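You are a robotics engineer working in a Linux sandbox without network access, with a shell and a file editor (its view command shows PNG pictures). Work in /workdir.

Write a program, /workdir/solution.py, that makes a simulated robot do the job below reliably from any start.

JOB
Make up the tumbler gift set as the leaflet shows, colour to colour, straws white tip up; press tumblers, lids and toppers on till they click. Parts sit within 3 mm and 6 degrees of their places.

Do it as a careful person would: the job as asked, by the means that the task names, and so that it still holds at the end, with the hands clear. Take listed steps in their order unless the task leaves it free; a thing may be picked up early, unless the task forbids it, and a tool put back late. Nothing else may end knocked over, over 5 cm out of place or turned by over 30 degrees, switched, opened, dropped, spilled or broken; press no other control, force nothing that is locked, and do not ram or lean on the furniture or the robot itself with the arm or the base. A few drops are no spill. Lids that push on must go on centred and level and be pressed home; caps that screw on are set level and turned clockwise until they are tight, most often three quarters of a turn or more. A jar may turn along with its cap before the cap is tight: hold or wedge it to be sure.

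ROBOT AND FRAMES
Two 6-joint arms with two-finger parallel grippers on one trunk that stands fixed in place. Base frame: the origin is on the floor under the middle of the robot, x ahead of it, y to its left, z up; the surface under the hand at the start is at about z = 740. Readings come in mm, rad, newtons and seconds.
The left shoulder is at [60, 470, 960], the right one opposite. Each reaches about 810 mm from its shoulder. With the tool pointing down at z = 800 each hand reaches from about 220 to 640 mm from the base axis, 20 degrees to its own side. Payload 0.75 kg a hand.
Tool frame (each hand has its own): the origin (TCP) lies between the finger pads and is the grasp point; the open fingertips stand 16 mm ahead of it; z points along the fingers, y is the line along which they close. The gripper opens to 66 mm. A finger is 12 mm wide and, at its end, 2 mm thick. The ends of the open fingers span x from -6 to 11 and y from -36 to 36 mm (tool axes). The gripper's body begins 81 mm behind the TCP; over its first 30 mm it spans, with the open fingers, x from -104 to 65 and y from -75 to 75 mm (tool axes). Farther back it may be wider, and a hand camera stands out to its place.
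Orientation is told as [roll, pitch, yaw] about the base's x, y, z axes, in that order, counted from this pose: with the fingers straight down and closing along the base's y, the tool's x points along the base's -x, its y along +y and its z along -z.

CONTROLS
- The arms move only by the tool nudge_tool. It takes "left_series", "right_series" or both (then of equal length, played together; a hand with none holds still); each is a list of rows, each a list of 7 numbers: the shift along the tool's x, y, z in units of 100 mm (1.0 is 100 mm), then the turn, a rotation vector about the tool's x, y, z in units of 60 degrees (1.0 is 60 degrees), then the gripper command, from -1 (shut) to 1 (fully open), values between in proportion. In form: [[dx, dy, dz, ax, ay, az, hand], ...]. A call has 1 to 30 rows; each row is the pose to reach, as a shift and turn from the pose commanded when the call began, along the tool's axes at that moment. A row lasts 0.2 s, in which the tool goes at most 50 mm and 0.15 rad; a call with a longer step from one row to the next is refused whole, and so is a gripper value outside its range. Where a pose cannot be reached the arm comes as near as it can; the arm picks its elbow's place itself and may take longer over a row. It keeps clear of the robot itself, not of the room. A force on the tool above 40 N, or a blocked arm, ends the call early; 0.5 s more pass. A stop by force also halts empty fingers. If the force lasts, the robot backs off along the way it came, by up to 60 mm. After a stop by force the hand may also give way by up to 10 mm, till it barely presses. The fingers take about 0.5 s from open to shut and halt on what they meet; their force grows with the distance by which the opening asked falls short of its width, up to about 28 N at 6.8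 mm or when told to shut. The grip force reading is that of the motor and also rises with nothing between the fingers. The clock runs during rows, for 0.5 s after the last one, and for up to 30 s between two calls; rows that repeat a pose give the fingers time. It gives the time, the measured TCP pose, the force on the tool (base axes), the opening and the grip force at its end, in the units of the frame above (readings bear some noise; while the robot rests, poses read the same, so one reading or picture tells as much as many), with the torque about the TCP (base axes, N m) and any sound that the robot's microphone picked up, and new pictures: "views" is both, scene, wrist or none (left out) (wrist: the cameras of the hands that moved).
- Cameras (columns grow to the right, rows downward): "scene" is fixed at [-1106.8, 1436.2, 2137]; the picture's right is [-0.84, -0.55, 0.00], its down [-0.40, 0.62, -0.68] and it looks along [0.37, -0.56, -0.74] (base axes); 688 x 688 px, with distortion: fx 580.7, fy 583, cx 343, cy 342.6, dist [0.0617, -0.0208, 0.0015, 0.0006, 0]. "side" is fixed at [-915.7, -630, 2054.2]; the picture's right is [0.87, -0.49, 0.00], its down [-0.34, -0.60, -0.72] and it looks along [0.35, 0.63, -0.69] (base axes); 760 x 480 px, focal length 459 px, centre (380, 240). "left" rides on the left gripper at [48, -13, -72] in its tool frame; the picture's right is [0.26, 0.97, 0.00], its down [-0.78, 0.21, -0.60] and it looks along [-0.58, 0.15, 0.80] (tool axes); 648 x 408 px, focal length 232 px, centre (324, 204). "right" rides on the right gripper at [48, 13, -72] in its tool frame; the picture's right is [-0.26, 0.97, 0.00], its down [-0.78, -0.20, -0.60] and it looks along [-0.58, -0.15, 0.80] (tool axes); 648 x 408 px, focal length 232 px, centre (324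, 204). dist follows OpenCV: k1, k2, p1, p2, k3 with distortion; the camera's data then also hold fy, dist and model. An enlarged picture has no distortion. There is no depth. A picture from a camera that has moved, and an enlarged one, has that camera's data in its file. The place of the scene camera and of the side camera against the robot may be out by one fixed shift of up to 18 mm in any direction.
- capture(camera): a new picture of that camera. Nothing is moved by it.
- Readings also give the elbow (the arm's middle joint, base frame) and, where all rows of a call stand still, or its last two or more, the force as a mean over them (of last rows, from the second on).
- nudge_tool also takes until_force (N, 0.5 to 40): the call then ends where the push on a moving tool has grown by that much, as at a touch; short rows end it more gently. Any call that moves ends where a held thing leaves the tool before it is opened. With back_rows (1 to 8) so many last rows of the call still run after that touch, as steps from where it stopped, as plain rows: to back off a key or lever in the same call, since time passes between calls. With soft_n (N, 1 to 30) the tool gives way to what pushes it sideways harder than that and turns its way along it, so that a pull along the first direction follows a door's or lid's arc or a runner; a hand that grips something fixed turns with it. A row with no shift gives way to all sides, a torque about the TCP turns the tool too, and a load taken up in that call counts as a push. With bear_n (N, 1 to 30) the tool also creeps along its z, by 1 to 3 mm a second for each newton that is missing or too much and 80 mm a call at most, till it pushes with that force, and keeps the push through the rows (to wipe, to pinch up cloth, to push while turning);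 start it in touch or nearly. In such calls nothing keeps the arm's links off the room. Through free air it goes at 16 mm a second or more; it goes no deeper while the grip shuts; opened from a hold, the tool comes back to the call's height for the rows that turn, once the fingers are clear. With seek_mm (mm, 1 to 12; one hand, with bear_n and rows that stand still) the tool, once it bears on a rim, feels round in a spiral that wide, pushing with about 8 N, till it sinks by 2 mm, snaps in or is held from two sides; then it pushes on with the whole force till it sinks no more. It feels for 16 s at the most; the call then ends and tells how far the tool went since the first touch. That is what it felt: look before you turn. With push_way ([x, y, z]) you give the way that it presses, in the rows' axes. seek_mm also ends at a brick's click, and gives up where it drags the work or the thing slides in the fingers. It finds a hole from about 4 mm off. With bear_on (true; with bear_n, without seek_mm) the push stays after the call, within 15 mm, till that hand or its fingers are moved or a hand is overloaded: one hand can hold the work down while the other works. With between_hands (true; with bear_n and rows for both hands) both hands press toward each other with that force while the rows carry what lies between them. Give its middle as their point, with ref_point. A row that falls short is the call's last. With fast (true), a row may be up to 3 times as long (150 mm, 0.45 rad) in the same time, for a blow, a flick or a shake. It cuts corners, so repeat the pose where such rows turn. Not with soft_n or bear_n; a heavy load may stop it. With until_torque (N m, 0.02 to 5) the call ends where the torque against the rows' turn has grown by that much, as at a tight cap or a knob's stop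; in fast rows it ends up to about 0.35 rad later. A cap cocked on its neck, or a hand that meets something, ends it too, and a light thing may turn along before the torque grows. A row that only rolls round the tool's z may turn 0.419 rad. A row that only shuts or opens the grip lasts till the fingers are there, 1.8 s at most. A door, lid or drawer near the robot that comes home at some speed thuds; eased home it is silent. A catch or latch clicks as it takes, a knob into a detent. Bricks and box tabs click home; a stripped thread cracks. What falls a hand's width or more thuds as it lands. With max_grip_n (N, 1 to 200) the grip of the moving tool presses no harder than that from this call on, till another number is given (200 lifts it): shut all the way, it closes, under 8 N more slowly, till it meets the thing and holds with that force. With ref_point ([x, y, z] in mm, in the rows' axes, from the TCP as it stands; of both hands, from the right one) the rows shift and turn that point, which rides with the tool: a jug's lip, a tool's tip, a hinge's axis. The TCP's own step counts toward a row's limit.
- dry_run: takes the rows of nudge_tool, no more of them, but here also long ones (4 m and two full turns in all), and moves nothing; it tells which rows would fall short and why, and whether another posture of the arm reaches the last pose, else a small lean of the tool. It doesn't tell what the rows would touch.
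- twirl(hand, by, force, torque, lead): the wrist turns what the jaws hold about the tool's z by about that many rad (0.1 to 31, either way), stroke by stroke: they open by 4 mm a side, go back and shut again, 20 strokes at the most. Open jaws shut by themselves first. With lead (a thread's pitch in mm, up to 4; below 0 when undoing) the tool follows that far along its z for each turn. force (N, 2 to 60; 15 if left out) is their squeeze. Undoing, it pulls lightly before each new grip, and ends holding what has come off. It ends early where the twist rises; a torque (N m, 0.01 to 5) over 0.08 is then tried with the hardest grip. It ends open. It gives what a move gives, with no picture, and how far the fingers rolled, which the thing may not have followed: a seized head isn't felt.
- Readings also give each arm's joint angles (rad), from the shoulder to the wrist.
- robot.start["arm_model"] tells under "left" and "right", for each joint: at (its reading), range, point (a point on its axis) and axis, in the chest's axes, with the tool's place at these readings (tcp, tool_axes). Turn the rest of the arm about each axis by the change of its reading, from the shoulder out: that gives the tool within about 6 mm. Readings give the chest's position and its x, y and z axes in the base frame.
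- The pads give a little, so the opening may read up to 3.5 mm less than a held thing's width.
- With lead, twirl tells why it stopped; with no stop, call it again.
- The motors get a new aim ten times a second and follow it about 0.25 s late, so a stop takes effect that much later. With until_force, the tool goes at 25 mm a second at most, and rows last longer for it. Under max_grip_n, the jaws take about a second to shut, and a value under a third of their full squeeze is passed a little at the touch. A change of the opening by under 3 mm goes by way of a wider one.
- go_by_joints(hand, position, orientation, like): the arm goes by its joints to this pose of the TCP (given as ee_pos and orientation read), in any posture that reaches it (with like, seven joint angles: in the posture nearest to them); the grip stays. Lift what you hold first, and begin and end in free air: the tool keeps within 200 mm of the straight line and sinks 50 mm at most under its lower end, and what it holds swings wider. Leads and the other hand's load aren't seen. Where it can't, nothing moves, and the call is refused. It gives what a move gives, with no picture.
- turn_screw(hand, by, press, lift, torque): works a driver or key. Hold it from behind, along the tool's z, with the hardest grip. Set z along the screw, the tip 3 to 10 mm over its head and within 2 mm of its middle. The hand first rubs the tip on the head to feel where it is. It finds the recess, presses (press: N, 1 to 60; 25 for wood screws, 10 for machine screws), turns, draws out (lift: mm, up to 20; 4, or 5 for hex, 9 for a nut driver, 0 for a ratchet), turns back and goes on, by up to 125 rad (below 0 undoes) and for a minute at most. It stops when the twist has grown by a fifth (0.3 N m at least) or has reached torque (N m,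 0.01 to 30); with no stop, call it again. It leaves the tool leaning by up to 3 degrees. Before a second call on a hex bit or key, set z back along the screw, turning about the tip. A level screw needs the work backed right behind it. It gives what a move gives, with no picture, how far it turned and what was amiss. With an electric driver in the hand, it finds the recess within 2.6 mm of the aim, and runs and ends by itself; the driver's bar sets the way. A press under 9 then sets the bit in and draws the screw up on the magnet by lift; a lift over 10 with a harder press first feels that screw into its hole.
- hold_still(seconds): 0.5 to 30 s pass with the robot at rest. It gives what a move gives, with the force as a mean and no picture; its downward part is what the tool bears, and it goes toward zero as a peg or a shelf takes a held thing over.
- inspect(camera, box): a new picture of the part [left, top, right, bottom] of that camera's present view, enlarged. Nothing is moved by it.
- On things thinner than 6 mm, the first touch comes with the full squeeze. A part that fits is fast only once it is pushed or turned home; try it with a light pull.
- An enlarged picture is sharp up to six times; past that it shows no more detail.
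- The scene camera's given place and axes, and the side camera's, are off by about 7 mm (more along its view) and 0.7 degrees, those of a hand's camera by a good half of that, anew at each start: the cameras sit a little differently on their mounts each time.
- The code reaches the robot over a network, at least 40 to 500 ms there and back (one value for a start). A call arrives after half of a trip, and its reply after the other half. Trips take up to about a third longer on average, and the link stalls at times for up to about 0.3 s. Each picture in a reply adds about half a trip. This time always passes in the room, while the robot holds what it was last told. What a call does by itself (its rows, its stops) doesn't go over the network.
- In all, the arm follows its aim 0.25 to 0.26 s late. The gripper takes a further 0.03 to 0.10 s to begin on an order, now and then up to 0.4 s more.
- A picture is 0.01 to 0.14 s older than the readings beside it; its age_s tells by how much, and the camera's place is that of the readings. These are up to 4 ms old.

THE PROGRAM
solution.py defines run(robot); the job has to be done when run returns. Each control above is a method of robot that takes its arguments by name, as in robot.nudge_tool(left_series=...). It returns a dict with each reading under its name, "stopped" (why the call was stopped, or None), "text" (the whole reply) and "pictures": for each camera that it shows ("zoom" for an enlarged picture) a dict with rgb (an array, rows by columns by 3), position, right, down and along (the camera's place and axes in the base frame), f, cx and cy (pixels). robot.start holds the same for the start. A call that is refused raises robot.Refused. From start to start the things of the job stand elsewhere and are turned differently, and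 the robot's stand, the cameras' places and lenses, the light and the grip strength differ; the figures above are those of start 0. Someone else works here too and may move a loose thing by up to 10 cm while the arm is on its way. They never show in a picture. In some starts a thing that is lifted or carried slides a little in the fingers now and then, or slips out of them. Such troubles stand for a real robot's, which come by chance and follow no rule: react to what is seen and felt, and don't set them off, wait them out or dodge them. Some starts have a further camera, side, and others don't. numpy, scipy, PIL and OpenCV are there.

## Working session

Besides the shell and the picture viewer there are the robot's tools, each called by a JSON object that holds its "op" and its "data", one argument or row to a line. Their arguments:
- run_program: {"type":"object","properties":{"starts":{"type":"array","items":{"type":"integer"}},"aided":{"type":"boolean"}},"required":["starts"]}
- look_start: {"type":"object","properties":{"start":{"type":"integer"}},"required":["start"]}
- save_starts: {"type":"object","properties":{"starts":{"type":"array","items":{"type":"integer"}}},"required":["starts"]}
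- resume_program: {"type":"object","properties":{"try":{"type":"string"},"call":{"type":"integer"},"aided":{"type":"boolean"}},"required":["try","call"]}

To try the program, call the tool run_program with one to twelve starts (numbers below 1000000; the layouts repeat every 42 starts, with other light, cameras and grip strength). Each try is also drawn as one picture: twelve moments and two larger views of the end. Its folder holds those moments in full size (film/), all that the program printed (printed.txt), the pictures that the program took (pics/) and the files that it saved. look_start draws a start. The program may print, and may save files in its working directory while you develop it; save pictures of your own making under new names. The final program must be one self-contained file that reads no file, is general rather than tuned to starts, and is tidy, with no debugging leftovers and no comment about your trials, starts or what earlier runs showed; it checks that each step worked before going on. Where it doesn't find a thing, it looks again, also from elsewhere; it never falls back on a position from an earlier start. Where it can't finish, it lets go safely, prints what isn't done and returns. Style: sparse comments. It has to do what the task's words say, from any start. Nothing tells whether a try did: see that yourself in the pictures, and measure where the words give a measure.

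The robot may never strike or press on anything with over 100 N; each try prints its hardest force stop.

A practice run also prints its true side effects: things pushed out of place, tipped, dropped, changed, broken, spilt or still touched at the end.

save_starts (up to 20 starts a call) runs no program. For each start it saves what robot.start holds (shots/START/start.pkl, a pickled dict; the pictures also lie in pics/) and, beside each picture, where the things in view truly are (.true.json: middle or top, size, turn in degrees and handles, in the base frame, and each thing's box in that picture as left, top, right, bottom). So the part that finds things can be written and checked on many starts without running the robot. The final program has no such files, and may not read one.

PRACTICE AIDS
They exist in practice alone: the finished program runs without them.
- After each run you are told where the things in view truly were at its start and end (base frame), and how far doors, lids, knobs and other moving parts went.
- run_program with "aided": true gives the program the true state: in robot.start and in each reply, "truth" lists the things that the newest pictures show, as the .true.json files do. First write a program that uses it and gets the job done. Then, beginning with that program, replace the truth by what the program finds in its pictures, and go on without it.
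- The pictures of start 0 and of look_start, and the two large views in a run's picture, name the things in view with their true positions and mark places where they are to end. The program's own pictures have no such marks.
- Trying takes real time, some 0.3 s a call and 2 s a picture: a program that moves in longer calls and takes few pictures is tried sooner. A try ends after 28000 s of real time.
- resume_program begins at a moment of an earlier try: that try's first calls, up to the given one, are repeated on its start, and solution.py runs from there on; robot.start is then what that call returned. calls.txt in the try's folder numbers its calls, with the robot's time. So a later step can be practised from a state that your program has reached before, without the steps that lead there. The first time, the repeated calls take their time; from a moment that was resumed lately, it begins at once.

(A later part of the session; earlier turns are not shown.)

```bash
cd /workdir; cat dev/src/3_find.py dev/src/4_motion.py
```

```text
# ---------------------------------------------------------------- finding things

CELL = 3.0
GROUND = np.stack(np.meshgrid(np.arange(252, 828, CELL), np.arange(-660, 780, CELL), TABLE + 2, indexing='ij'), -1)[:, :, 0]


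def arcs(radius, heights, start, stop, count):
    angles = np.linspace(start, stop, count) * DEG
    return [(radius * np.cos(a), radius * np.sin(a), z) for a in angles for z in heights]


def drum(radius, foot, top):
    return {'paint': arcs(radius, [foot + 3], -60, 60, 5) + arcs(radius - 3, [top], 90, 270, 5) + [(radius / 2, 0, top)],
            'other': arcs(radius + 3.5, [foot - 1], -80, 80, 5) + arcs(radius + 3.5, [top], 100, 260, 5)}


# What points about a standing part look like; x is towards the camera.
PROBES = {
    'ring': {'paint': arcs(33.5, [27], 0, 330, 12), 'wood': arcs(19, [21], 0, 300, 6) + arcs(43, [21], -90, 90, 5)},
    'boot': drum(30, 0, 26),
    'lid': drum(27, 8, 18),
    'topper': drum(10, 3, 20),
    'tumbler': {'paint': arcs(26.5, [15, 45, 75, 110], -45, 45, 3), 'dark': arcs(17, [130], 0, 300, 6),
                'other': arcs(34, [0], -50, 50, 3) + arcs(34, [30, 70, 110], -90, 90, 2)},
    'straw': {'paint': arcs(1, range(40, 141, 20), 0, 0, 1),
              'other': arcs(9, range(40, 141, 25), -90, 90, 2) + [(0, 0, 160), (7, 0, 10)]},
}


def unclaimed(view, solids):
    """The part of a picture that the known things do not cover."""
    covered = np.zeros(view.free.shape, np.uint8)
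    for solid in solids:
        if view.depth(solid).min() > 20:
            cv2.fillConvexPoly(covered, cv2.convexHull(np.rint(view.project(solid)).astype(np.int32)), 1)
    return 1 - cv2.dilate(covered, np.ones((3, 3))).astype(np.float32)


def evidence(view, kind, colour, solids=()):
    """For each spot of the table: how well the part would fit the picture there, and how well it is seen."""
    clear = unclaimed(view, solids)
    paint = view.field('swirl' if kind == 'tumbler' else colour, colour, 0.7)
    pictures = {'paint': cv2.dilate(paint, np.ones((3, 3))) if kind == 'ring' else paint, 'other': 1 - paint,
                'wood': view.tint('wood'), 'dark': ramp(view.image.max(2), 130, 90)}
    middle = GROUND + UP * np.mean(PROBES[kind]['paint'], 0)[2]
    ray = middle - view.p
    weight = view.read(clear, middle) * np.minimum(350 / norm(ray), 1) ** 2
    if kind in ('tumbler', 'straw'):
        weight *= ramp(norm(unit(ray)[..., :2]), 0.2, 0.6)
    likely = view.read(pictures['wood'] if kind == 'ring' else cv2.dilate(paint, np.ones((9, 9))), middle) > 0.3
    spots = GROUND[likely][:, None]
    turned = np.swapaxes(spin(2, bearing(view.p - spots[:, 0])), 1, 2)
    score = likely.astype(np.float32)
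    for look, points in PROBES[kind].items():
        points = spots + np.array(points, float) @ turned
        seen = view.read(clear, points).mean(1)
        score[likely] *= ramp(view.read(clear * pictures[look], points).mean(1) / np.maximum(seen, 0.7), 0.15, 1)
        weight[likely] *= seen
    return score, weight


def votes(views, kind, colour, solids):
    total, weights = 0, 0.25
    for view in views:
        score, weight = evidence(view, kind, colour, solids)
        weight = cv2.blur(weight, (3, 3))
        total += weight * (0.8 * cv2.dilate(score, np.ones((3, 3))) + 0.2 * cv2.blur(score, (3, 3)))
        weights += weight
    return total / weights


def peaks(field, count):
    found, field = [], field.copy()
    for _ in range(count):
        at = np.unravel_index(field.argmax(), field.shape)
        found.append((field[at], GROUND[at]))
        field[norm(GROUND - GROUND[at]) < 30] = 0
    return found


def find_stand(view):
    """Score, colours in order, middle and yaw of the best row of three rings in a picture."""
    rings = {colour: peaks(cv2.blur(evidence(view, 'ring', colour)[0], (3, 3)), 2) for colour in COLOURS}
    best = 0.0, None, None, None
    for k in range(3):
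        colours = COLOURS[k:] + COLOURS[:k]
        for (a, first), (b, middle), (c, last) in itertools.product(*(rings[colour] for colour in colours)):
            askew = norm((first + last) / 2 - middle) / 20 + abs(norm(last - first) - 2 * RING_PITCH) / 70
            score = (a * b * c) ** (1 / 3) * (1 - askew ** 2)
            if score > best[0]:
                best = score, colours, (first + middle + last) / 3, bearing(last - first)
    return best


def cores(mask, gap, width):
    """The stretches of a mask that are so wide, once its narrow gaps are closed."""
    return ndimage.maximum_filter(ndimage.minimum_filter(ndimage.maximum_filter(mask, gap), gap + width - 1), width)


class Terrain:
    """Whatever else is on the table, as heights over a grid."""

    STEP = 2 * CELL
    SPOTS = GROUND[::2, ::2]
    LEVELS = TABLE + 2 + STEP * np.arange(56)

    def __init__(self, heights, bare):
        self.heights, self.bare = heights, bare
        solid = self.LEVELS <= heights[..., None]
        self.distances = self.STEP * (ndimage.distance_transform_edt(~solid) - ndimage.distance_transform_edt(solid))

    def bare_around(self):
        """How far the ground is bare about each spot."""
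        return self.STEP * ndimage.distance_transform_edt(np.pad(self.bare, 1))[1:-1, 1:-1]

    def clearance(self, points):
        cells = np.moveaxis(points - self.SPOTS[0, 0], -1, 0) / self.STEP
        beside = np.maximum(-cells[0], 0) * self.STEP
        return ndimage.map_coordinates(self.distances, cells, order=1, mode='nearest') + beside - self.STEP / 2

    @classmethod
    def unseen(cls):
        return cls(np.where(cls.SPOTS[..., 0] > 620, TABLE + 300, TABLE + 190), np.zeros(cls.SPOTS.shape[:2], bool))

    @classmethod
    def carved(cls, views, solids):
        """Bare ground shows no edges; on the rest, things rise as far as the pictures agree on colour or black."""
        voxels = (cls.SPOTS[:, :, None] + np.outer(cls.LEVELS - cls.LEVELS[0], UP)).astype(np.float32)
        marked, seen, edged = 0, 0, 0
        for view in views:
            image, clear = cv2.GaussianBlur(view.image, (0, 0), 0.8), unclaimed(view, solids) * view.free
            high, light = image.max(2), np.percentile(image.mean(2), 90)
            ink = (np.ptp(image, axis=2) > 0.25 * high + 8) | (high < 0.28 * light)
            edges = np.hypot(*np.gradient(np.log(image.mean(2) + 10))) > 0.035
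            layers = np.dstack([clear, clear * ndimage.maximum_filter(ink, 3), clear * (ink | edges)])
            depth, uv = view.depth(voxels), view.project(voxels).reshape(len(voxels), -1, 2)
            shown = sample(layers, uv).reshape(voxels.shape) * (ramp(depth, 750, 450) * (depth > 40))[..., None]
            seen, marked, edged = seen + shown[..., 0], marked + shown[..., 1], edged + shown[:, :, 0, 2]
        taken = np.zeros(edged.shape, np.uint8)
        for solid in solids:
            cells = np.rint((solid - cls.SPOTS[0, 0])[:, 1::-1] / cls.STEP).astype(np.int32)
            cv2.fillConvexPoly(taken, cv2.convexHull(cells), 1)
        busy = (edged > 0.3 * seen[:, :, 0] - 0.1) & ~ndimage.binary_dilation(taken, iterations=2)
        bulky = cores(busy, 3, 9)
        solid = (ndimage.uniform_filter(1.0 * (marked > 0.72 * seen + 0.5), 2) > 0.6) & bulky[..., None]
        heights = np.where(solid, cls.LEVELS, cls.LEVELS[0]).max(2).clip(max=TABLE + 240)
        tall = ndimage.maximum_filter(np.where(heights > TABLE + 110, heights + 20, 0), (13, 23)) * cores(busy, 7, 9)
        heights = np.max([ndimage.maximum_filter(heights, 3) * bulky, tall, TABLE + 2 + 6 * busy], 0)
        return cls(heights, heights < TABLE + 3)
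# ---------------------------------------------------------------- moving the soft arms

# A joint rests anywhere in a band about its command: it sags under load and sticks by friction.
GIVE = np.array([23.0, 3.0, 2.5, 16.0, 7.5, 18.0]) / 1000
STICK = np.array([4.7, 4.3, 6.0, 1.7, 3.3, 3.6]) / 1000
STICK_PER_LOAD = np.array([0.0, 1.3, 0.0, 0.0, 0.0, 0.0]) / 1000
STIFFNESS = np.array([43.0, 265.0, 227.0, 10.0, 37.0, 10.0])
OPEN = 66.0


class Mishap(Exception):
    """A step did not work; the job takes stock and tries again."""


class Arm:
    def __init__(self, name, start):
        self.name, self.side = name, -1 if name == 'left' else 1
        self.balance = white_balance(start['pictures'][name]['rgb'])
        self.read(start)
        self.command = self.q.copy()
        self.in_step = False
        self.jaws = OPEN
        self.payload = 0.0
        self.trim = np.zeros((2, 6))
        self.body = block_points(self.side)

    def read(self, reply):
        coarse = np.array(reply[self.name + '_joint angles'], float)[[0, 1, 3, 4, 5, 6]]
        R = Rotation.from_euler('xyz', reply[self.name + '_orientation']).as_matrix() @ DOWN
        fine = inverse(self.side, np.array(reply[self.name + '_ee_pos'], float), R)
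        self.q = fine if abs(fine - coarse).max() < 0.02 else coarse
        self.gap = float(reply[self.name + '_finger_gap'])

    def aim_for(self, q, way):
        """The command that brings the joints to q when they go the given way (0: at rest)."""
        load = gravity(self.side, q, self.payload)
        half = STICK + STICK_PER_LOAD * abs(load) + (self.trim[1] - self.trim[0]) / 2
        return q - GIVE * load + self.trim.mean(0) + way * np.maximum(half, 0.001)

    def learn(self, q, way):
        miss = np.clip(q - self.q, -0.006, 0.006)
        self.trim += miss * np.where(way == np.array([[-1], [1]]), 0.2, 0.03) * (way != 0)
        self.trim = np.clip(self.trim, -0.03, 0.03)


def eased(count):
    return (1 - np.cos(np.linspace(0, np.pi, count + 1)[1:])) / 2


def strides(side, path, reach, turn):
    """The length of each step of a joint path, as a share of the allowed shift or turn."""
    chain = forward(side, path)
    turns = norm(rotvec(np.swapaxes(chain.R[:-1], 1, 2) @ chain.R[1:]))
    return np.max([norm(np.diff(chain.p, axis=0)) / reach, turns / turn,
                   abs(np.diff(path, axis=0)).max(1) / (1.2 * turn)], 0)


def swept(side, a, b, reach=40.0):
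    """Rows from a to b by the joints, starting and ending gently."""
    length = strides(side, np.linspace(a, b, 9), reach, 0.135).max() * 8
    count = int(length) + 3
    pace = np.minimum(np.minimum(np.arange(count) + 1, count - np.arange(count) - 0.5) / 2.5, 1)
    return a + np.outer(np.cumsum(pace) / pace.sum(), b - a)


class Driver:
    """Plays joint paths through the robot's Cartesian rows."""

    def __init__(self, robot):
        self.robot = robot
        self.arms = [Arm(name, robot.start) for name in ('left', 'right')]
        self.clicked = False

    def call(self, control, **arguments):
        try:
            reply = getattr(self.robot, control)(**arguments)
        except self.robot.Refused as refusal:
            raise Mishap(f'{control} was refused: {refusal}')
        if 'left_ee_pos' in reply:
            for arm in self.arms:
                arm.read(reply)
        self.clicked |= 'snap' in reply['text'] or 'click' in reply['text']
        return reply

    def play(self, arm, commands):
        path = np.vstack([arm.command, commands])
        parts = np.ceil(strides(arm.side, path, 47.0, 0.143) + 1e-6).astype(int)
        path = np.vstack([np.linspace(a, b, n + 1)[1:] for a, b, n in zip(path, path[1:], parts)])
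        for chunk in np.array_split(path, (len(path) + 29) // 30):
            start, chain = forward(arm.side, arm.command), forward(arm.side, chunk)
            rows = np.c_[(chain.p - start.p) @ start.R / 100, rotvec(start.R.T @ chain.R) / (60 * DEG),
                         np.full(len(chunk), arm.jaws / 33 - 1)]
            reply = self.call('nudge_tool', **{arm.name + '_series': rows.tolist()})
            arm.command = chunk[-1]
            if reply['stopped'] or 'out of reach' in reply['text']:
                arm.command, arm.in_step = arm.q.copy(), False
                raise Mishap(f'the {arm.name} arm was stopped: {reply["stopped"] or "out of reach"}')

    def follow(self, arm, path, free=True):
        """Bring the readings along a joint path, leading each joint by its friction."""
        steps = np.diff(np.vstack([arm.q, path]), axis=0)
        way = np.sign(steps) * (abs(steps).sum(0) > 0.0004) * (abs(steps) > 1e-6)
        commands = arm.aim_for(path, way)
        before = arm.q  #D
        self.play(arm, np.vstack([commands, commands[-1], arm.aim_for(path[-1], 0)]))
        DBG.servo(arm, before, path, way, commands, free)  #D
        if free:
            arm.learn(path[-1], way[-1])

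    def jump(self, arm, q):
        """An absolute move, which also tells for certain what the arm is commanded to."""
        command = arm.aim_for(q, 0)
        chain = forward(arm.side, command)
        reply = self.call('go_by_joints', hand=arm.name, position=chain.p.tolist(),
                          orientation=Rotation.from_matrix(chain.R @ DOWN).as_euler('xyz').tolist(),
                          like=np.insert(command, 2, 0).tolist())
        arm.in_step = not reply['stopped']
        arm.command = command if arm.in_step else arm.q.copy()

    def grip(self, arm, jaws, rows=3):
        arm.jaws = float(np.clip(jaws, 0, OPEN))
        self.play(arm, np.tile(arm.command, (rows, 1)))

    def push(self, arm, point, force):
        """Bear on something with this force at a point of the hand, then let the force go."""
        q = arm.q.copy()
        torque = levers(arm.side, forward(arm.side, q), point) @ force / 1000
        lead = arm.aim_for(q, np.tanh(torque / STIFFNESS / 0.004))
        shares = np.r_[0.2, 0.4, 0.6, 0.8, 1, 1, 1]
        self.play(arm, lead + np.outer(shares, torque / STIFFNESS))
        DBG.note('  pushed', arm.q - q, DBG.force(arm))  #D
        self.play(arm, np.linspace(arm.command, arm.aim_for(q, 0), 4)[1:])


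# ---------------------------------------------------------------- keeping clear

# An upright box with rounded corners; a cylinder has no half sizes.
Block = namedtuple('Block', 'x y top radius yaw half_x half_y', defaults=(0.0, 0.0, 0.0))
LINK_RADIUS = 38.0


def distances(points, blocks):
    """Distance of each point from the nearest block."""
    nearest = np.full(points.shape[:-1], np.inf)
    low, high = points.reshape(-1, 3).min(0), points.reshape(-1, 3).max(0)
    for b in blocks:
        size = b.radius + np.hypot(b.half_x, b.half_y) + 70
        if low[2] > b.top + 70 or (low[:2] - size > b[:2]).any() or (high[:2] + size < b[:2]).any():
            continue
        local = abs((points[..., :2] - b[:2]) @ spin(2, b.yaw)[:2, :2])
        aside = norm(np.maximum(local - [b.half_x, b.half_y], 0)) - b.radius
        nearest = np.minimum(nearest, np.maximum(aside, points[..., 2] - b.top))
    return nearest


def placed(chain, points):
    return chain.p[..., None, :] + points @ np.swapaxes(chain.R, -1, -2)


def link_points(chain):
    """Centres of balls that cover the forearm."""
    shares = np.linspace(0, 1, 8)[:, None]
    return chain.wrist[..., None, :] * (1 - shares) + chain.elbow[..., None, :] * shares
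```

```bash
cd /workdir; cat dev/src/5_pilot.py dev/src/6_scout.py
```

```text
def strain(q):
    """How ill a posture suits fine work; inf where the arm cannot take it."""
    cost = (4 * ramp(q[..., 2], 0.8, 0.42) ** 2 + 4 * ramp(q[..., 4], 0.6, 0.24) ** 2
            + 0.5 * q[..., 3] ** 2 + 0.35 * q[..., 5] ** 2)
    return np.where(within_limits(q) & (q[..., 2] > 0.42), cost, np.inf)


YAWS = np.arange(-180, 180, 10) * DEG
CRUISE = 1040.0


class Pilot:
    """Moves the hands about the bench without touching anything, and looks with their cameras."""

    def __init__(self, robot):
        self.robot = robot
        self.driver = Driver(robot)
        self.arms = self.driver.arms
        self.world = World(self.arms)
        self.terrain = Terrain.unseen()
        self.parked = set()
        self.bound_for = {}
        self.cautions = []

    def other(self, arm):
        return self.arms[arm is self.arms[0]]

    def held(self, arm):
        return next((thing for thing in self.world.things if thing.holder is arm), None)

    def blocks(self, ignore=()):
        found = list(self.cautions)
        for thing in self.world.known():
            if thing.holder or thing in ignore:
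                continue
            p, R = self.world.pose(thing)
            if thing.kind == 'stand':
                found.append(Block(*p[:2], p[2] + 22, 0, bearing(R[:, 0]), 130, 61))
                found += [Block(*(p + R[:, 0] * ring.x)[:2], p[2] + ring.top, ring.radius) for ring in thing.pieces]
            else:
                lean = R[:, 2] * thing.height / 2
                top = p[2] + max(2 * lean[2], 0) + thing.radius * norm(R[:2, 2])
                found.append(Block(*(p + lean)[:2], top, thing.radius, bearing(lean), norm(lean[:2])))
        return found

    def hull(self, arm):
        """Points on the hand and on what it holds, in tool axes."""
        points, thing = [finger_points(arm.gap), finger_points(max(arm.gap, arm.jaws)), arm.body], self.held(arm)
        if thing:
            p, R = self.world.local(thing)
            ring = spin(2, np.arange(12) * np.pi / 6)[..., 0] * thing.radius
            points += [p + (ring + z * UP) @ R.T for z in np.linspace(0, thing.height, int(thing.height / 20) + 2)]
        return np.unique(np.vstack(points), axis=0)

    def from_arm(self, arm, points):
        """Distance of points from an arm, where it stands and where it is about to go."""
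        chain = self.world.chain(arm, np.array([arm.q] + self.bound_for.get(arm, [])))
        hand, links = (cKDTree(part.reshape(-1, 3)).query(points, distance_upper_bound=150)[0]
                       for part in (placed(chain, self.hull(arm)), link_points(chain)))
        return np.minimum(hand - 6, links - LINK_RADIUS)

    def clearance(self, points, ignore=()):
        return np.minimum(distances(points, self.blocks(ignore)), points[..., 2] - TRAY_FLOOR)

    def path_room(self, arm, path):
        chain = self.world.chain(arm, path)
        room = 60
        for points, radius in ((placed(chain, self.hull(arm)), 0), (link_points(chain), LINK_RADIUS)):
            nearest = np.min([self.clearance(points), self.terrain.clearance(points),
                              self.from_arm(self.other(arm), points)], 0)
            room = np.minimum(room, nearest.min(-1) - radius)
        return room

    def grip_pose(self, arm):
        p, R = self.world.tool(arm)
        return p + R @ GRIP, R

    def reading_for(self, arm, point, R):
        q = self.world.joints(arm, point - R @ GRIP, R)
        if not np.isfinite(q).all():
            raise Mishap(f'the {arm.name} hand cannot reach there')
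        return q

    def line(self, arm, points, R, step=10.0, free=True):
        """Move the grasp point along straight lines through the given points."""
        start, axes = self.grip_pose(arm)
        path = []
        for point in np.reshape(points, (-1, 3)):
            turn = rotvec(R @ axes.T)
            shares = eased(int(max(1.5 * norm(point - start) / step, 1.5 * norm(turn) / 0.06)) + 2)
            path.append(self.reading_for(arm, start + np.outer(shares, point - start),
                                         rotation(np.outer(shares, turn)) @ axes))
            start, axes = point, R
        self.parked.discard(arm)
        self.driver.follow(arm, np.vstack(path), free)

    def raised(self, arm, q, height, pull=0):
        """The pose q at least so high, and drawn in towards the shoulder by `pull` or as far as need be."""
        chain = forward(arm.side, q)
        inward = unit((shoulder(arm.side) - chain.p) * [1, 1, 0])
        points = chain.p + UP * max(height - chain.p[2], 0) + np.outer(pull + np.arange(0, 200, 10), inward)
        options = inverse(arm.side, points, chain.R)
        options = options[within_limits(options) & (options[:, 2] > 0.4)]
        return options[0] if len(options) and (pull or height > chain.p[2]) else q

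    def regain(self, arm, rise=5):
        """After a stop, the arm's command is known again only by an absolute move."""
        if not arm.in_step:
            self.driver.jump(arm, self.raised(arm, arm.q, forward(arm.side, arm.q).p[2] + rise))

    def travel(self, arm, q):
        """Go to the readings q by the shortest way that keeps clear of everything."""
        self.parked.discard(arm)
        self.regain(arm)
        ends = self.path_room(arm, np.array([arm.q, q]))
        low = forward(arm.side, np.array([arm.q, q])).p[:, 2].min() - 1
        best = -np.inf, None
        detours = itertools.product(np.arange(0, max(1200 - low, 60), 30), (0, 80, 160))
        for lift, pull in sorted(detours, key=sum):
            stops = [arm.q, self.raised(arm, arm.q, low + lift), self.raised(arm, arm.q, low + lift, pull),
                     self.raised(arm, q, low + lift, pull), self.raised(arm, q, low + lift), q]
            legs = [(a, b) for a, b in zip(stops, stops[1:]) if abs(a - b).max() > 0]
            dense = np.vstack([swept(arm.side, a, b, 20.0) for a, b in legs])
            points = forward(arm.side, dense).p
            wanted = np.minimum(24, np.min([end - 3 + 0.12 * norm((points - at)[:, :2])
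                                            for end, at in zip(ends, points[[0, -1]])], 0))
            spare = (self.path_room(arm, dense) - wanted).min()
            if spare > best[0] + 1:
                best = spare, legs
            if spare >= -1:
                break
        DBG.note(f'  travel {arm.name} lift {lift:.0f} pull {pull} spare {best[0]:.0f} ends', ends)  #D
        if best[0] < -18:
            raise Mishap(f'there is no clear way for the {arm.name} arm')
        self.driver.follow(arm, np.vstack([swept(arm.side, a, b) for a, b in best[1]]))

    def park(self, arm):
        if arm not in self.parked:
            arm.jaws = arm.jaws if self.held(arm) else OPEN
            self.travel(arm, self.reading_for(arm, np.array([330, -500.0 * arm.side, CRUISE]), attitude(0, 0)))
            self.parked.add(arm)

    def vantage(self, arm, point, wish, ignore=()):
        """Cost and readings of the best pose for seeing a point.

        `wish` rates the line of sight: its heading, slope, length and angle from the fingers.
        """
        yaw, tilt, gaze, reach = (a.ravel() for a in np.meshgrid(
            YAWS, np.arange(-10, 61, 10) * DEG, np.array([10, 17, 24, 31, 40]) * DEG,
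            [170, 220, 280, 340, 400, 480, 580]))
        R = attitude(yaw, tilt)
        ray = (R @ unit(np.c_[-np.sin(gaze), 0 * gaze - 0.13 * arm.side, np.cos(gaze)])[..., None])[..., 0]
        q = self.world.joints(arm, point - reach[:, None] * ray - R @ camera_mount(arm.side)[0], R)
        cost = wish(bearing(ray), -np.arcsin(ray[:, 2]), reach, gaze) + 0.4 * strain(q)
        order = np.argsort(cost)[:min(np.isfinite(cost).sum(), 600)]
        shares = np.linspace(0.15, 0.9, 16)
        best = np.inf, None
        for chunk in (order[k:k + 40] for k in range(0, len(order), 40)):
            if cost[chunk[0]] > best[0]:
                break
            sight = point - ((1 - shares)[:, None] * (reach[:, None] * ray)[chunk, None])
            hiding = np.minimum(distances(sight, self.blocks(ignore)), self.from_arm(self.other(arm), sight))
            room = self.path_room(arm, q[chunk])
            total = cost[chunk] + 6 * ramp((hiding / shares).min(1), 25, -10) + 3 * ramp(room, 50, 25)
            total[room < 25] = np.inf
            best = min(best, (total.min(), q[chunk[total.argmin()]]), key=lambda option: option[0])
        return best

    def picture(self, arm, subjects=()):
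        """A picture from the arm's camera, enlarged about the given points."""
        world = self.world
        for each in self.arms:
            world.drift(each, each.q)
        p, R = world.camera(arm, arm.q)
        whole = self.robot.start['pictures'][arm.name]
        size = np.array(whole['rgb'].shape[1::-1])
        d = (np.reshape(subjects, (-1, 3)) - p) @ R
        if len(d) and d[:, 2].min() > 20:
            uv = np.clip([whole['cx'], whole['cy']] + whole['f'] * d[:, :2] / d[:, 2:], 0, size)
            share = max(((np.ptp(uv, axis=0) + 24) / size).max(), whole['f'] / d[:, 2].mean() / 4, 0.2)
            if share < 0.85:
                half = share * size / 2
                middle = np.clip((uv.min(0) + uv.max(0)) / 2, half, size - half)
                box = np.r_[middle - half, middle + half].round().astype(int).tolist()
                return world.view(arm, self.driver.call('inspect', camera=arm.name, box=box)['pictures']['zoom'])
        return world.view(arm, self.driver.call('capture', camera=arm.name)['pictures'][arm.name])

    def look(self, arm, things, subjects=(), others=3):
        """Fit the given things, and a few of their neighbours, to a new picture."""
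        world = self.world
        view = self.picture(arm, subjects)
        DBG.look(self, view, things)  #D
        fits = {thing: world.fit(view, thing) for thing in things}
        for thing, fit in fits.items():
            if thing.holder and fit.seen >= 8 and not matches(fit):
                world.loosen(thing, [5, 0.5, 5, 1, 8, 1], thing.grasped)
                fits[thing] = world.fit(view, thing)
        self.align(view, others, things)
        DBG.looked(self, view, fits)  #D
        return fits

    def align(self, view, count, done=()):
        """Fit the nearest things that stand in a picture, which also tells where the camera is."""
        world = self.world
        near = {thing: norm(world.pose(thing)[0] - view.p) for thing in world.known()
                if not thing.holder and thing.kind != 'socket' and thing not in done}
        for thing in sorted(near, key=near.get):
            if count and near[thing] < 550 and view.sees(world.solid(thing)).any():
                count -= matches(world.fit(view, thing))


# ---------------------------------------------------------------- looking for the parts

KINDS = ('boot', 'tumbler', 'lid', 'straw', 'topper')

# Where the survey looks: x, y outward from the middle of the bench, heading outward and slope.
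MIDDLE = 70.0
SURVEY = ((620, 30, -20, 65), (390, 0, -30, 65), (400, 130, 0, 50), (380, 380, 45, 50), (390, 260, -15, 65),
          (620, 270, -8, 65), (560, 330, 0, 50), (620, 510, 8, 65), (390, 510, 10, 65), (400, 400, -35, 50))


def overhead(heading, slope, distance):
    return lambda h, s, reach, gaze: ((wrapped(h - heading) / 0.35) ** 2 + ((s - slope) / 0.16) ** 2
                                      + ((reach - distance) / 60) ** 2 + ((gaze - 0.3) / 0.1) ** 2)


def sideways(heading, slope):
    return lambda h, s, reach, gaze: (7 * np.cos(h - heading) ** 2 + ((s - slope) / 0.2) ** 2
                                      + ((reach - 210) / 80) ** 2 + ((gaze - 0.5) / 0.25) ** 2)


class Scout(Pilot):
    """Finds the stand and the parts, at the start and whenever one is not where it was."""

    def __init__(self, robot):
        super().__init__(robot)
        self.stand = self.world.add('stand', COLOURS)
        self.parts = {(kind, colour): self.world.add(kind, colour) for kind in KINDS for colour in COLOURS}
        self.sockets = {colour: self.world.add('socket', colour) for colour in COLOURS}

    def glance(self, arms, point, wish):
        """A whole picture of a point, by whichever of these arms sees it best."""
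        for arm in self.arms:
            if arm not in arms:
                self.park(arm)
        options = [(*self.vantage(arm, point, wish), arm) for arm in arms if not self.held(arm)]
        cost, q, arm = min(options, key=lambda option: option[0], default=(np.inf, None, None))
        if not np.isfinite(cost):
            return []
        self.park(self.other(arm))
        arm.jaws = OPEN
        self.travel(arm, q)
        view = self.picture(arm)
        DBG.look(self, view, [])  #D
        return [view]

    def sweep(self, turn=0.0):
        views = []
        for arm in self.arms:
            for x, y, heading, slope in SURVEY:
                wish = overhead(-arm.side * (heading + turn) * DEG, slope * DEG, 370 + 4 * (65 - slope))
                views += self.glance([arm], np.array([x, MIDDLE - arm.side * y, TABLE]), wish)
        return views

    def revisit(self, views, count):
        """Fit what is known to earlier pictures, then place their cameras by the result."""
        for view in views:
            self.world.drift(view.arm, view.q, 400)
            self.world.aim(view)
            self.align(view, count)
        for view in views:
            self.world.drift(view.arm, view.q, 4000)
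            self.world.aim(view)

    def place_stand(self, views):
        world, stand = self.world, self.stand
        sightings = [find_stand(view) for view in views]
        order = np.argsort([-sighting[0] for sighting in sightings])
        score, colours, middle, yaw = sightings[order[0]]
        if score > 0.4:
            stand.colour, stand.pieces = colours, pieces_of('stand', colours)
            world.put(stand, np.r_[middle[:2], TABLE], spin(2, yaw), [30, 30, 0.1, 0.05, 0.05, 6])
            self.revisit([views[i] for i in order], 1)

    def identify(self, views, things, sure=0.3):
        """Place the things that the pictures show standing, the clearest first; return the doubtful ones."""
        world, doubtful = self.world, {}
        for least in (0.52, sure, sure):
            solids = self.solids()
            for thing in [thing for thing in things if thing.p is None]:
                field = votes(views, thing.kind, thing.colour, solids)
                for other in world.known():
                    if not other.holder and other.kind != 'socket':
                        field[norm((GROUND - world.pose(other)[0])[..., :2]) < 0.8 * (other.radius + thing.radius)] = 0
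                score, spot = doubtful[thing] = peaks(field, 1)[0]
                if score > (least if thing.kind == 'tumbler' else least + 0.1):
                    DBG.note(f'  found {thing} {score:.2f}', spot)  #D
                    world.put(thing, spot, np.eye(3), [4, 4, 2, 1, 1, 0])
                    if thing.kind == 'straw':
                        world.tie(self.sockets[thing.colour], thing, spot, [0.5, 0.5, 0.5, 0, 0, 0])
        self.revisit(views, 8)
        return {thing: spot for thing, (score, spot) in doubtful.items() if thing.p is None and score > 0.1}

    def solids(self, margin=0.0):
        return [self.world.solid(thing, margin) for thing in self.world.known() if not thing.holder]

    def circle(self, point):
        """Pictures of the table about a point, from several sides."""
        arm = min(self.arms, key=lambda arm: norm(point - shoulder(arm.side)))
        ahead = bearing(point - shoulder(arm.side))
        return [view for turn in (-50, 0, 50)
                for view in self.glance([arm], point, overhead(ahead + turn * DEG, 52 * DEG, 360))]

    def survey(self):
        world, things = self.world, list(self.parts.values())
        for arm in self.arms:
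            world.find_mount(world.view(arm, self.robot.start['pictures'][arm.name]))
            self.driver.jump(arm, self.raised(arm, arm.q, CRUISE))
        views = []
        for turn in (0, 30):
            views += self.sweep(turn)
            if self.stand.p is None:
                self.place_stand(views)
            if self.stand.p is None:
                continue
            for thing, spot in self.identify(views, things).items():
                closer = self.circle(spot)
                self.revisit(closer, 4)
                self.identify(closer, [thing], 0.22)
            if all(thing.p is not None for thing in things):
                break
        if self.stand.p is None:
            raise Mishap('the gift stand was not found')
        self.terrain = Terrain.carved(views, self.solids(4))

    def search(self, thing, near):
        """Look for a thing about where it was, then all over the bench."""
        self.world.forget(thing)
        self.cautions = [Block(*near[:2], TRAY_FLOOR + thing.height, 110 + thing.radius)]
        try:
            for pictures in (lambda: self.circle(np.r_[near[:2], TABLE]), self.sweep):
                views = pictures()
                self.revisit(views, 4)
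                if views and thing is self.stand:
                    self.place_stand(views)
                elif views:
                    self.identify(views, [thing], 0.25)
                if thing.p is not None:
                    return
        finally:
            self.cautions = []
        raise Mishap(f'the {thing} was not found')
```

```bash
cd /workdir; cat dev/src/7_job.py
```

```text
# ---------------------------------------------------------------- choosing how to take hold

# seat: height of the part's underside on what takes it; entry: how far it goes into that;
# tips: how high the fingertips stay on it; width: what the jaws meet; berth: their opening about it.
Handling = namedtuple('Handling', 'onto seat entry tips width berth press mass')
HANDLING = {
    'boot': Handling('stand', 22, 8, 14, 60, 66, 0, 0.03),
    'tumbler': Handling('boot', 4, 22, 104, 53, 66, 16, 0.15),
    'lid': Handling('tumbler', 122, 8, 10.8, 54, 66, 16, 0.02),
    'straw': Handling('lid', -110, 128, 146, 8, 30, 0, 0.0),
    'topper': Handling('straw', 155, 10, 11, 23, 44, 10, 0.0),
}
TILTS = np.arange(-70, 70.1, 10) * DEG
GIVING_TIPS = 114.0

Grasp = namedtuple('Grasp', 'arm tilt yaw tips')
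Plan = namedtuple('Plan', 'cost grasp spot taker', defaults=(None, None))


def grasp_height(tips, tilt):
    return tips + 4 * np.cos(tilt) + 5.5 * abs(np.sin(tilt))


def lean_cost(thing):
    tilt = TILTS / DEG
    if thing.kind == 'straw':
        return np.where(tilt < 0, 2 + abs(tilt) / 25, ((tilt - 15) / 30) ** 2)
    return np.where(abs(tilt) > 51, np.inf, ((tilt - 10) / 22) ** 2)


class Planner(Scout):
    """Picks the arm and the attitude of its hand for each part, and a relay where one arm will not do."""

    def base_of(self, thing):
        return self.stand if thing.kind == 'boot' else self.parts[HANDLING[thing.kind].onto, thing.colour]

    def seat(self, thing):
        """Where the middle of the part's underside belongs."""
        base, handling = self.base_of(thing), HANDLING[thing.kind]
        p, R = self.world.pose(base)
        x = next(piece.x for piece in base.pieces if base is not self.stand or piece.paint == thing.colour)
        return p + R @ [x, 0, handling.seat + handling.entry] - UP * handling.entry

    def awkwardness(self, arm, foot, tips, gap, lifts, ignore):
        """Cost of each tilt and yaw of the hand for holding a part on `foot`; inf where it cannot."""
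        R = attitude(YAWS, TILTS[:, None])
        point = foot + UP * grasp_height(tips, TILTS)[:, None, None]
        cost = np.zeros(R.shape[:2])
        for lift in lifts:
            q = self.world.joints(arm, point + lift * UP - R @ GRIP, R)
            effort = strain(q)
            fit = np.isfinite(cost + effort)
            cost[~fit] = np.inf
            if not fit.any():
                break
            chain = self.world.chain(arm, q[fit])
            fingers, body, links = placed(chain, finger_points(gap)), placed(chain, arm.body), link_points(chain)
            near = distances(fingers, self.blocks(ignore)).min(-1)
            rest = np.minimum(self.clearance(body).min(-1), self.clearance(links).min(-1) - LINK_RADIUS)
            tight = (8 * ramp(near, 10, 1) ** 2 + 10 * ramp(rest, 22, 4) ** 2
                     + 4 * ramp(self.terrain.clearance(fingers).min(-1), 6, -12)
                     + 8 * ramp(self.terrain.clearance(body).min(-1), 25, -25))
            cost[fit] = np.where((near > 1) & (rest > 4), np.maximum(cost[fit], effort[fit] + tight), np.inf)
        return cost

    def table_costs(self, arm, thing, foot, tips=None):
        handling = HANDLING[thing.kind]
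        return self.awkwardness(arm, foot, tips or handling.tips, handling.berth, (0, 50), (thing,))

    def seat_costs(self, arm, thing):
        handling = HANDLING[thing.kind]
        ignore = (thing,) if thing.kind == 'boot' else (thing, self.base_of(thing))
        return self.awkwardness(arm, self.seat(thing), handling.tips, min(handling.width + 12, OPEN),
                                (0, handling.entry + 28), ignore)

    def leg(self, arm, thing, picks, places):
        total = picks.min(1) + places.min(1) + lean_cost(thing)
        i = total.argmin()
        return Plan(total[i], Grasp(arm, TILTS[i], YAWS[picks[i].argmin()], HANDLING[thing.kind].tips))

    def free_spots(self, thing, rating, count):
        """The best rated places where a part can stand on bare ground with room about it."""
        spots = Terrain.SPOTS.reshape(-1, 3)
        room = distances(spots, [block._replace(top=np.inf) for block in self.blocks([thing])]) - thing.radius
        bare = self.terrain.bare_around().ravel() - thing.radius
        cost = np.where((room > 14) & (bare > 7), rating(spots) + 3 * ramp(room, 60, 14) + ramp(bare, 25, 7), np.inf)
        found = []
        while len(found) < count and np.isfinite(cost.min()):
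            found.append(spots[cost.argmin()])
            cost[norm(spots - found[-1]) < 45] = np.inf
        return found

    def plan(self, thing):
        foot = self.world.pose(thing)[0]
        picks = {arm: self.table_costs(arm, thing, foot) for arm in self.arms}
        places = {arm: self.seat_costs(arm, thing) for arm in self.arms}
        plans = [self.leg(arm, thing, picks[arm], places[arm]) for arm in self.arms]
        if min(plan.cost for plan in plans) > 8:
            plans += self.handovers(thing, places) if thing.kind == 'straw' else self.relays(thing, picks, places)
        return min(plans, key=lambda plan: plan.cost)

    def relays(self, thing, picks, places):
        """Plans that set the part down on the way and take it anew."""
        first, second = (min(self.arms, key=lambda arm: (costs[arm].min(1) + lean_cost(thing)).min())
                         for costs in (picks, places))

        def stretch(spots):
            return sum(np.maximum(norm((spots - shoulder(arm.side))[:, :2]) - 530, 0) ** 2 for arm in (first, second)) / 3000

        plans = []
        for spot in self.free_spots(thing, stretch, 8):
            there = {arm: self.table_costs(arm, thing, spot) for arm in {first, second}}
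            out, on = self.leg(first, thing, picks[first], there[first]), self.leg(second, thing, there[second], places[second])
            plans.append(Plan(2 + max(out.cost, on.cost) + 0.4 * min(out.cost, on.cost), out.grasp, spot))
        return plans

    def handovers(self, thing, places):
        """Plans that pass a straw from hand to hand in the air."""
        handling, foot, plans = HANDLING[thing.kind], self.world.pose(thing)[0], []
        taker = min(self.arms, key=lambda arm: (places[arm].min(1) + lean_cost(thing)).min())
        giver = self.other(taker)
        picks = self.table_costs(giver, thing, foot, GIVING_TIPS)
        between = self.hand_gaps(giver, taker, handling)
        for x, y, z in itertools.product((300, 380, 460), (-60, 0, 60), (790, 850)):
            spot = np.array([x, y, z], float)
            if self.clearance(spot + np.outer([0, 60, 120], UP), [thing]).min() < 30:
                continue
            give = self.awkwardness(giver, spot, GIVING_TIPS, handling.berth, (0,), [thing]) + picks.min(1)[:, None]
            take = (self.awkwardness(taker, spot, handling.tips, handling.berth, (0, 20), [thing])
                    + (places[taker].min(1) + lean_cost(thing))[:, None])
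            total = 2 + 0.5 * give[:, :, None, None] + take + between
            i, j, k, n = np.unravel_index(total.argmin(), total.shape)
            plans.append(Plan(total.min(), Grasp(giver, TILTS[i], YAWS[picks[i].argmin()], GIVING_TIPS),
                              (spot, YAWS[j]), Grasp(taker, TILTS[k], YAWS[n], handling.tips)))
        return plans

    def hand_gaps(self, giver, taker, handling):
        """Cost of both hands on one upright straw, by the giver's tilt and yaw and the taker's."""
        def points(arm, tips, tilt, yaws):
            hand = np.vstack([finger_points(handling.berth), arm.body]) - GRIP
            return hand @ np.swapaxes(attitude(yaws, tilt), -1, -2) + UP * grasp_height(tips, tilt)

        gaps = np.zeros((len(TILTS), len(TILTS), len(YAWS)))
        for i, k in itertools.product(np.flatnonzero(TILTS > 0.3), repeat=2):
            tree = cKDTree(points(giver, GIVING_TIPS, TILTS[i], YAWS[0]))
            gaps[i, k] = tree.query(points(taker, handling.tips, TILTS[k], YAWS), distance_upper_bound=40)[0].min(1)
        turns = (np.arange(len(YAWS)) - np.arange(len(YAWS))[:, None]) % len(YAWS)
        return np.where(gaps > 19, 4 * ramp(gaps, 28, 19), np.inf)[:, :, turns].transpose(0, 2, 1, 3)


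# ---------------------------------------------------------------- the job


class Astray(Mishap):
    def __init__(self, thing):
        super().__init__(f'the {thing} is not where it was')
        self.thing = thing


def about(point, reach):
    return [point + [x, y, 0] for x, y in ((reach, 0), (-reach, 0), (0, reach), (0, -reach))]


class Job(Planner):
    def span(self, thing, low, high, margin):
        return [corner for z in (low, high) for corner in about(self.world.point(thing, z), thing.radius + margin)]

    def servo(self, arm, goal, tolerance, tries=3):
        """Correct the hand until the readings put the grasp point at the goal."""
        for _ in range(tries):
            point, R = goal()
            miss = self.grip_pose(arm)[0] - point
            DBG.note('  servo', miss)  #D
            if norm(miss * [1, 1, 0.5]) < tolerance:
                break
            self.line(arm, point, R)

    def take(self, grasp, thing, way):
        """Close in on a part from the direction `way`, watching it, and grip it."""
        world, arm, handling = self.world, grasp.arm, HANDLING[thing.kind]
        height = grasp_height(grasp.tips, grasp.tilt)
        off = thing.height - grasp.tips + 5 if way[2] else 30

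        def goal(distance):
            axis = world.pose(thing)[1][:, 2]
            lean = swing(UP, axis) if axis[2] < np.cos(4 * DEG) and thing.kind != 'straw' else np.eye(3)
            return world.point(thing, height) + distance * way, lean @ attitude(grasp.yaw, grasp.tilt)

        def sight(spread, lean):
            if not thing.holder:
                world.loosen(thing, [spread, spread, 0.2 * spread, lean, lean, 0], height)
            subjects = self.span(thing, max(0, grasp.tips - 45), thing.height, 8 + 2 * spread)
            if not matches(self.look(arm, [thing], subjects)[thing]):
                raise Astray(thing)

        arm.jaws = handling.berth
        self.travel(arm, self.reading_for(arm, *goal(off + 28)))
        sight(3.0, 3.0 if thing.kind in ('lid', 'topper') else 0.7)
        self.line(arm, *goal(off))
        sight(0.7, 0.3)
        self.servo(arm, lambda: goal(off), (handling.berth - handling.width) / 4.5)
        self.line(arm, *goal(0), step=7)
        sight(0.7, 0.3)
        self.servo(arm, lambda: goal(0), 1.6, 2)
        self.driver.grip(arm, 0, 5)
        DBG.note('  gap', arm.gap, DBG.force(arm))  #D
        if not -5 < arm.gap - handling.width < 3:
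            raise Mishap(f'the jaws missed the {thing}')
        at, axes = world.tool(arm)
        point, R = axes.T @ (world.point(thing, height) - at), axes.T @ world.pose(thing)[1]
        R = swing(R[:, 2], unit(R[:, 2] * [1, 0, 1])) @ R
        world.put(thing, point * [1, 0, 1] - R[:, 2] * height, R, [1.2, 0.5, 1.2, 1.2, 2.5, 1.2], arm, height)
        thing.grasped, arm.payload = height, handling.mass

    def pick(self, grasp, thing):
        arm = grasp.arm
        self.park(self.other(arm))
        self.take(grasp, thing, UP)
        point, R = self.grip_pose(arm)
        self.line(arm, point + UP * (48 if thing.kind == 'straw' else 28), R, free=False)
        self.check_hold(thing)
        self.look(arm, [thing])

    def check_hold(self, thing):
        if thing.holder.gap < HANDLING[thing.kind].width - 5:
            raise Mishap(f'the {thing} has slipped out')

    def tilt_of(self, thing):
        """Index of the hand's tilt at which the held part is upright."""
        axis = self.world.local(thing)[1][:, 2]
        return abs(TILTS - np.arctan2(-axis[0], -axis[2])).argmin()

    def over(self, thing, foot, yaw):
        """The grasp point and tool axes that stand the held part upright on `foot`."""
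        p, axes = self.world.local(thing)
        R = attitude(yaw, TILTS[self.tilt_of(thing)])
        R = swing(R @ axes[:, 2], UP) @ R
        return foot + R @ (GRIP - p), R

    def best_yaw(self, thing, costs):
        costs = costs[self.tilt_of(thing)]
        if not np.isfinite(costs.min()):
            raise Mishap(f'the {thing} cannot be set there as it is held')
        return YAWS[costs.argmin()]

    def release(self, thing):
        arm, (p, R) = thing.holder, self.world.pose(thing)
        self.driver.grip(arm, HANDLING[thing.kind].width + 16)
        self.world.put(thing, p, R, [1.5, 1.5, 2.0, 1.0, 1.0, 0])
        arm.payload = 0.0
        point, axes = self.grip_pose(arm)
        self.line(arm, point + UP * (thing.height - thing.grasped + 32), axes, free=False)

    def set_down(self, thing, spot):
        arm = thing.holder
        yaw = self.best_yaw(thing, self.table_costs(arm, thing, spot))
        self.park(self.other(arm))
        self.travel(arm, self.reading_for(arm, *self.over(thing, spot + 28 * UP, yaw)))
        self.check_hold(thing)
        self.look(arm, [thing])
        self.line(arm, *self.over(thing, spot - 2 * UP, yaw), step=6, free=False)
        self.release(thing)
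        self.world.put(thing, np.r_[self.world.pose(thing)[0][:2], spot[2]], np.eye(3), [2, 2, 2, 1, 1, 0])
        self.look(arm, [thing])

    def hand_over(self, thing, meeting, grasp):
        giver, (spot, yaw) = thing.holder, meeting
        self.travel(giver, self.reading_for(giver, *self.over(thing, spot, yaw)))
        self.check_hold(thing)
        self.world.loosen(thing, [1, 0.3, 1, 0.5, 3, 0.5], thing.grasped)
        self.take(grasp, thing, -spin(2, grasp.yaw)[:, 0])
        self.driver.grip(giver, HANDLING[thing.kind].berth + 6)
        point, R = self.grip_pose(giver)
        self.line(giver, point - 70 * spin(2, yaw)[:, 0], R, free=False)
        self.check_hold(thing)
        self.look(grasp.arm, [thing])

    def observe(self, thing, point):
        """Bring the free arm's camera to where it best sees how the held part stands over its base."""
        observer, base = self.other(thing.holder), self.base_of(thing)
        heading = self.world.doubt(thing, base, point)[1]
        slope = (38 if thing.kind in ('boot', 'tumbler') else 28) * DEG
        cost, q = self.vantage(observer, point, sideways(heading, slope), (thing, base))
        DBG.note(f'  observe cost {cost:.1f} doubt {self.world.doubt(thing, base, point)[0]:.1f} at {heading / DEG:.0f}')  #D
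        if q is not None and abs(q - observer.q).max() > 0.05:
            self.travel(observer, q)

    def watchers(self, arm):
        return [each for each in (arm, self.other(arm)) if each not in self.parked]

    def sight(self, thing):
        """See the held part and its base with both cameras."""
        base, handling = self.base_of(thing), HANDLING[thing.kind]
        self.check_hold(thing)
        subjects = self.span(thing, 0, min(thing.height, 50 if thing.kind == 'straw' else 130), 6)
        subjects += about(self.seat(thing) + UP * handling.entry, max(thing.radius, base.radius) + 8)
        subjects += about(self.seat(thing) + UP * (handling.entry - 35), 8)
        fits = [self.look(arm, [base, thing], subjects) for arm in self.watchers(thing.holder)]
        for each in (base, thing):
            seen = [fit[each] for fit in fits if fit[each].seen >= 15]
            if seen and not any(map(matches, seen)):
                raise Astray(each)

    def insert(self, thing):
        world, arm, handling, base = self.world, thing.holder, HANDLING[thing.kind], self.base_of(thing)
        yaw = self.best_yaw(thing, self.seat_costs(arm, thing))

        def mouth():
            return self.seat(thing) + UP * handling.entry

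        def goal(lift):
            return self.over(thing, mouth() + UP * lift, yaw)

        self.park(self.other(arm))
        self.travel(arm, self.reading_for(arm, *goal(26)))
        world.loosen(thing, [1.0, 0.2, 1.0, 0.4, 1.5, 0.4], thing.grasped)
        world.loosen(base, [0.8, 0.8, 0.1, 0.1, 0.1, 0.3], 0)
        self.look(arm, [base, thing])
        self.bound_for = {arm: [self.reading_for(arm, *goal(lift)) for lift in (-handling.entry / 2, -handling.entry)]}
        try:
            for _ in range(2):
                self.observe(thing, mouth() + 8 * UP)
                self.sight(thing)
                if world.doubt(thing, base, mouth())[0] < 0.6:
                    break
        finally:
            self.bound_for = {}
        for attempt in range(3):
            self.line(arm, *goal(9), step=7, free=not attempt)
            self.sight(thing)
            self.line(arm, *goal(3.5), step=5)
            self.servo(arm, lambda: goal(3.5), 1.1, 4)
            DBG.state(self, thing, 'above')  #D
            self.driver.clicked = False
            point, R = goal(-5.5)
            self.line(arm, point, R, step=4, free=False)
            DBG.state(self, thing, 'in')  #D
            if self.driver.clicked or self.grip_pose(arm)[0][2] - point[2] < 3.2:
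                break
            world.loosen(thing, [1.0, 0.2, 1.0, 0.4, 2, 0.4], thing.grasped)
            world.loosen(base, [0.8, 0.8, 0.1, 0.2, 0.2, 0.3], 0)
        else:
            raise Mishap(f'the {thing} does not go in')
        if not self.driver.clicked:
            self.line(arm, *goal(-handling.entry - 1.5), step=5 if handling.entry < 50 else 12, free=False)
            DBG.state(self, thing, 'down')  #D
        if handling.press:
            self.press(thing)
        self.release(thing)
        self.confirm(thing, arm)

    def press(self, thing):
        """Press a part home, harder and then with a higher grip, until it clicks."""
        arm, handling = thing.holder, HANDLING[thing.kind]
        for share, regrip in ((1, False), (1.5, False), (1.5, True)):
            if self.driver.clicked:
                return
            if regrip:
                self.driver.grip(arm, handling.width + 10)
                point, R = self.grip_pose(arm)
                self.line(arm, point + 3 * UP, R, free=False)
                self.driver.grip(arm, 0, 4)
            self.driver.push(arm, forward(arm.side, arm.q).p, -share * handling.press * UP)
            DBG.state(self, thing, 'pressed')  #D

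    def settle(self, thing, slack, lean):
        entry = HANDLING[thing.kind].entry
        self.world.tie(thing, self.base_of(thing), self.seat(thing), [slack, slack, slack, lean, lean, 0], entry)

    def confirm(self, thing, arm):
        """See that a part sits in its place."""
        world, handling = self.world, HANDLING[thing.kind]
        self.settle(thing, 2.0, 2.5)
        subjects = self.span(thing, handling.entry, thing.height, 10)
        fits = [self.look(each, [self.base_of(thing), thing], subjects)[thing] for each in self.watchers(arm)]
        off = world.point(thing, handling.entry) - self.seat(thing) - UP * handling.entry
        lean = np.arccos(min(world.pose(thing)[1][2, 2], 1))
        DBG.state(self, thing, 'left')  #D
        if not any(map(matches, fits)):
            raise Astray(thing)
        if not self.driver.clicked and (norm(off[:2]) > 3.5 or off[2] > (1.5 if handling.press else 3) or lean > 6 * DEG):
            raise Mishap(f'the {thing} is not home')
        self.settle(thing, 0.6 if thing.kind == 'boot' else 0.3, 1.5 if thing.kind == 'straw' else 0.3)
        thing.seated = True

    def step(self, thing):
        """Take a part one step nearer to its place."""
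        if thing.holder:
            return self.insert(thing)
        plan = self.plan(thing)
        DBG.note(f'{thing}: {plan.grasp.arm.name} cost {plan.cost:.1f} tilt {plan.grasp.tilt / DEG:.0f} yaw {plan.grasp.yaw / DEG:.0f}', plan.spot, plan.taker and plan.taker[1:])  #D
        if not np.isfinite(plan.cost):
            raise Mishap(f'the {thing} is out of reach')
        self.pick(plan.grasp, thing)
        if plan.taker:
            self.hand_over(thing, plan.spot, plan.taker)
        elif plan.spot is not None:
            self.set_down(thing, plan.spot)

    def take_stock(self):
        """After a mishap: open the empty hands and lift them clear."""
        lost = []
        for arm in self.arms:
            thing = self.held(arm)
            if thing and arm.gap < HANDLING[thing.kind].width - 5:
                lost.append((thing, self.world.pose(thing)[0]))
                self.world.forget(thing)
                arm.payload = 0.0
            if not self.held(arm) and arm.jaws < arm.gap + 3:
                self.driver.grip(arm, arm.gap + 16)
            self.regain(arm)
            if arm not in self.parked:
                point, R = self.grip_pose(arm)
                self.line(arm, point + 35 * UP, R, free=False)
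        return lost

    def install(self, thing):
        mishaps, lost = 0, [] if thing.p is not None else [(thing, self.seat(thing))]
        for _ in range(12):
            try:
                if mishaps:
                    lost += self.take_stock()
                while lost:
                    self.search(*lost[0])
                    lost.pop(0)
                self.step(thing)
            except Mishap as mishap:
                print(f'{thing}: {mishap}')
                DBG.note(f'MISHAP {thing}: {mishap}')  #D
                mishaps += 1
                if isinstance(mishap, Astray) and not mishap.thing.holder and not mishap.thing.seated:
                    lost.append((mishap.thing, self.world.pose(mishap.thing)[0]))
            if thing.seated or mishaps > 2:
                return

    def assemble(self):
        self.survey()
        for kind in KINDS:
            things = [thing for colour in COLOURS for thing in [self.parts[kind, colour]]
                      if kind == 'boot' or self.base_of(thing).seated]
            things.sort(key=lambda thing: -min(norm(self.seat(thing) - shoulder(side)) for side in (-1, 1)))
            for thing in things:
                self.install(thing)
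                if thing.holder: raise Mishap('still held')  #D
        for arm in self.arms:
            self.park(arm)
```

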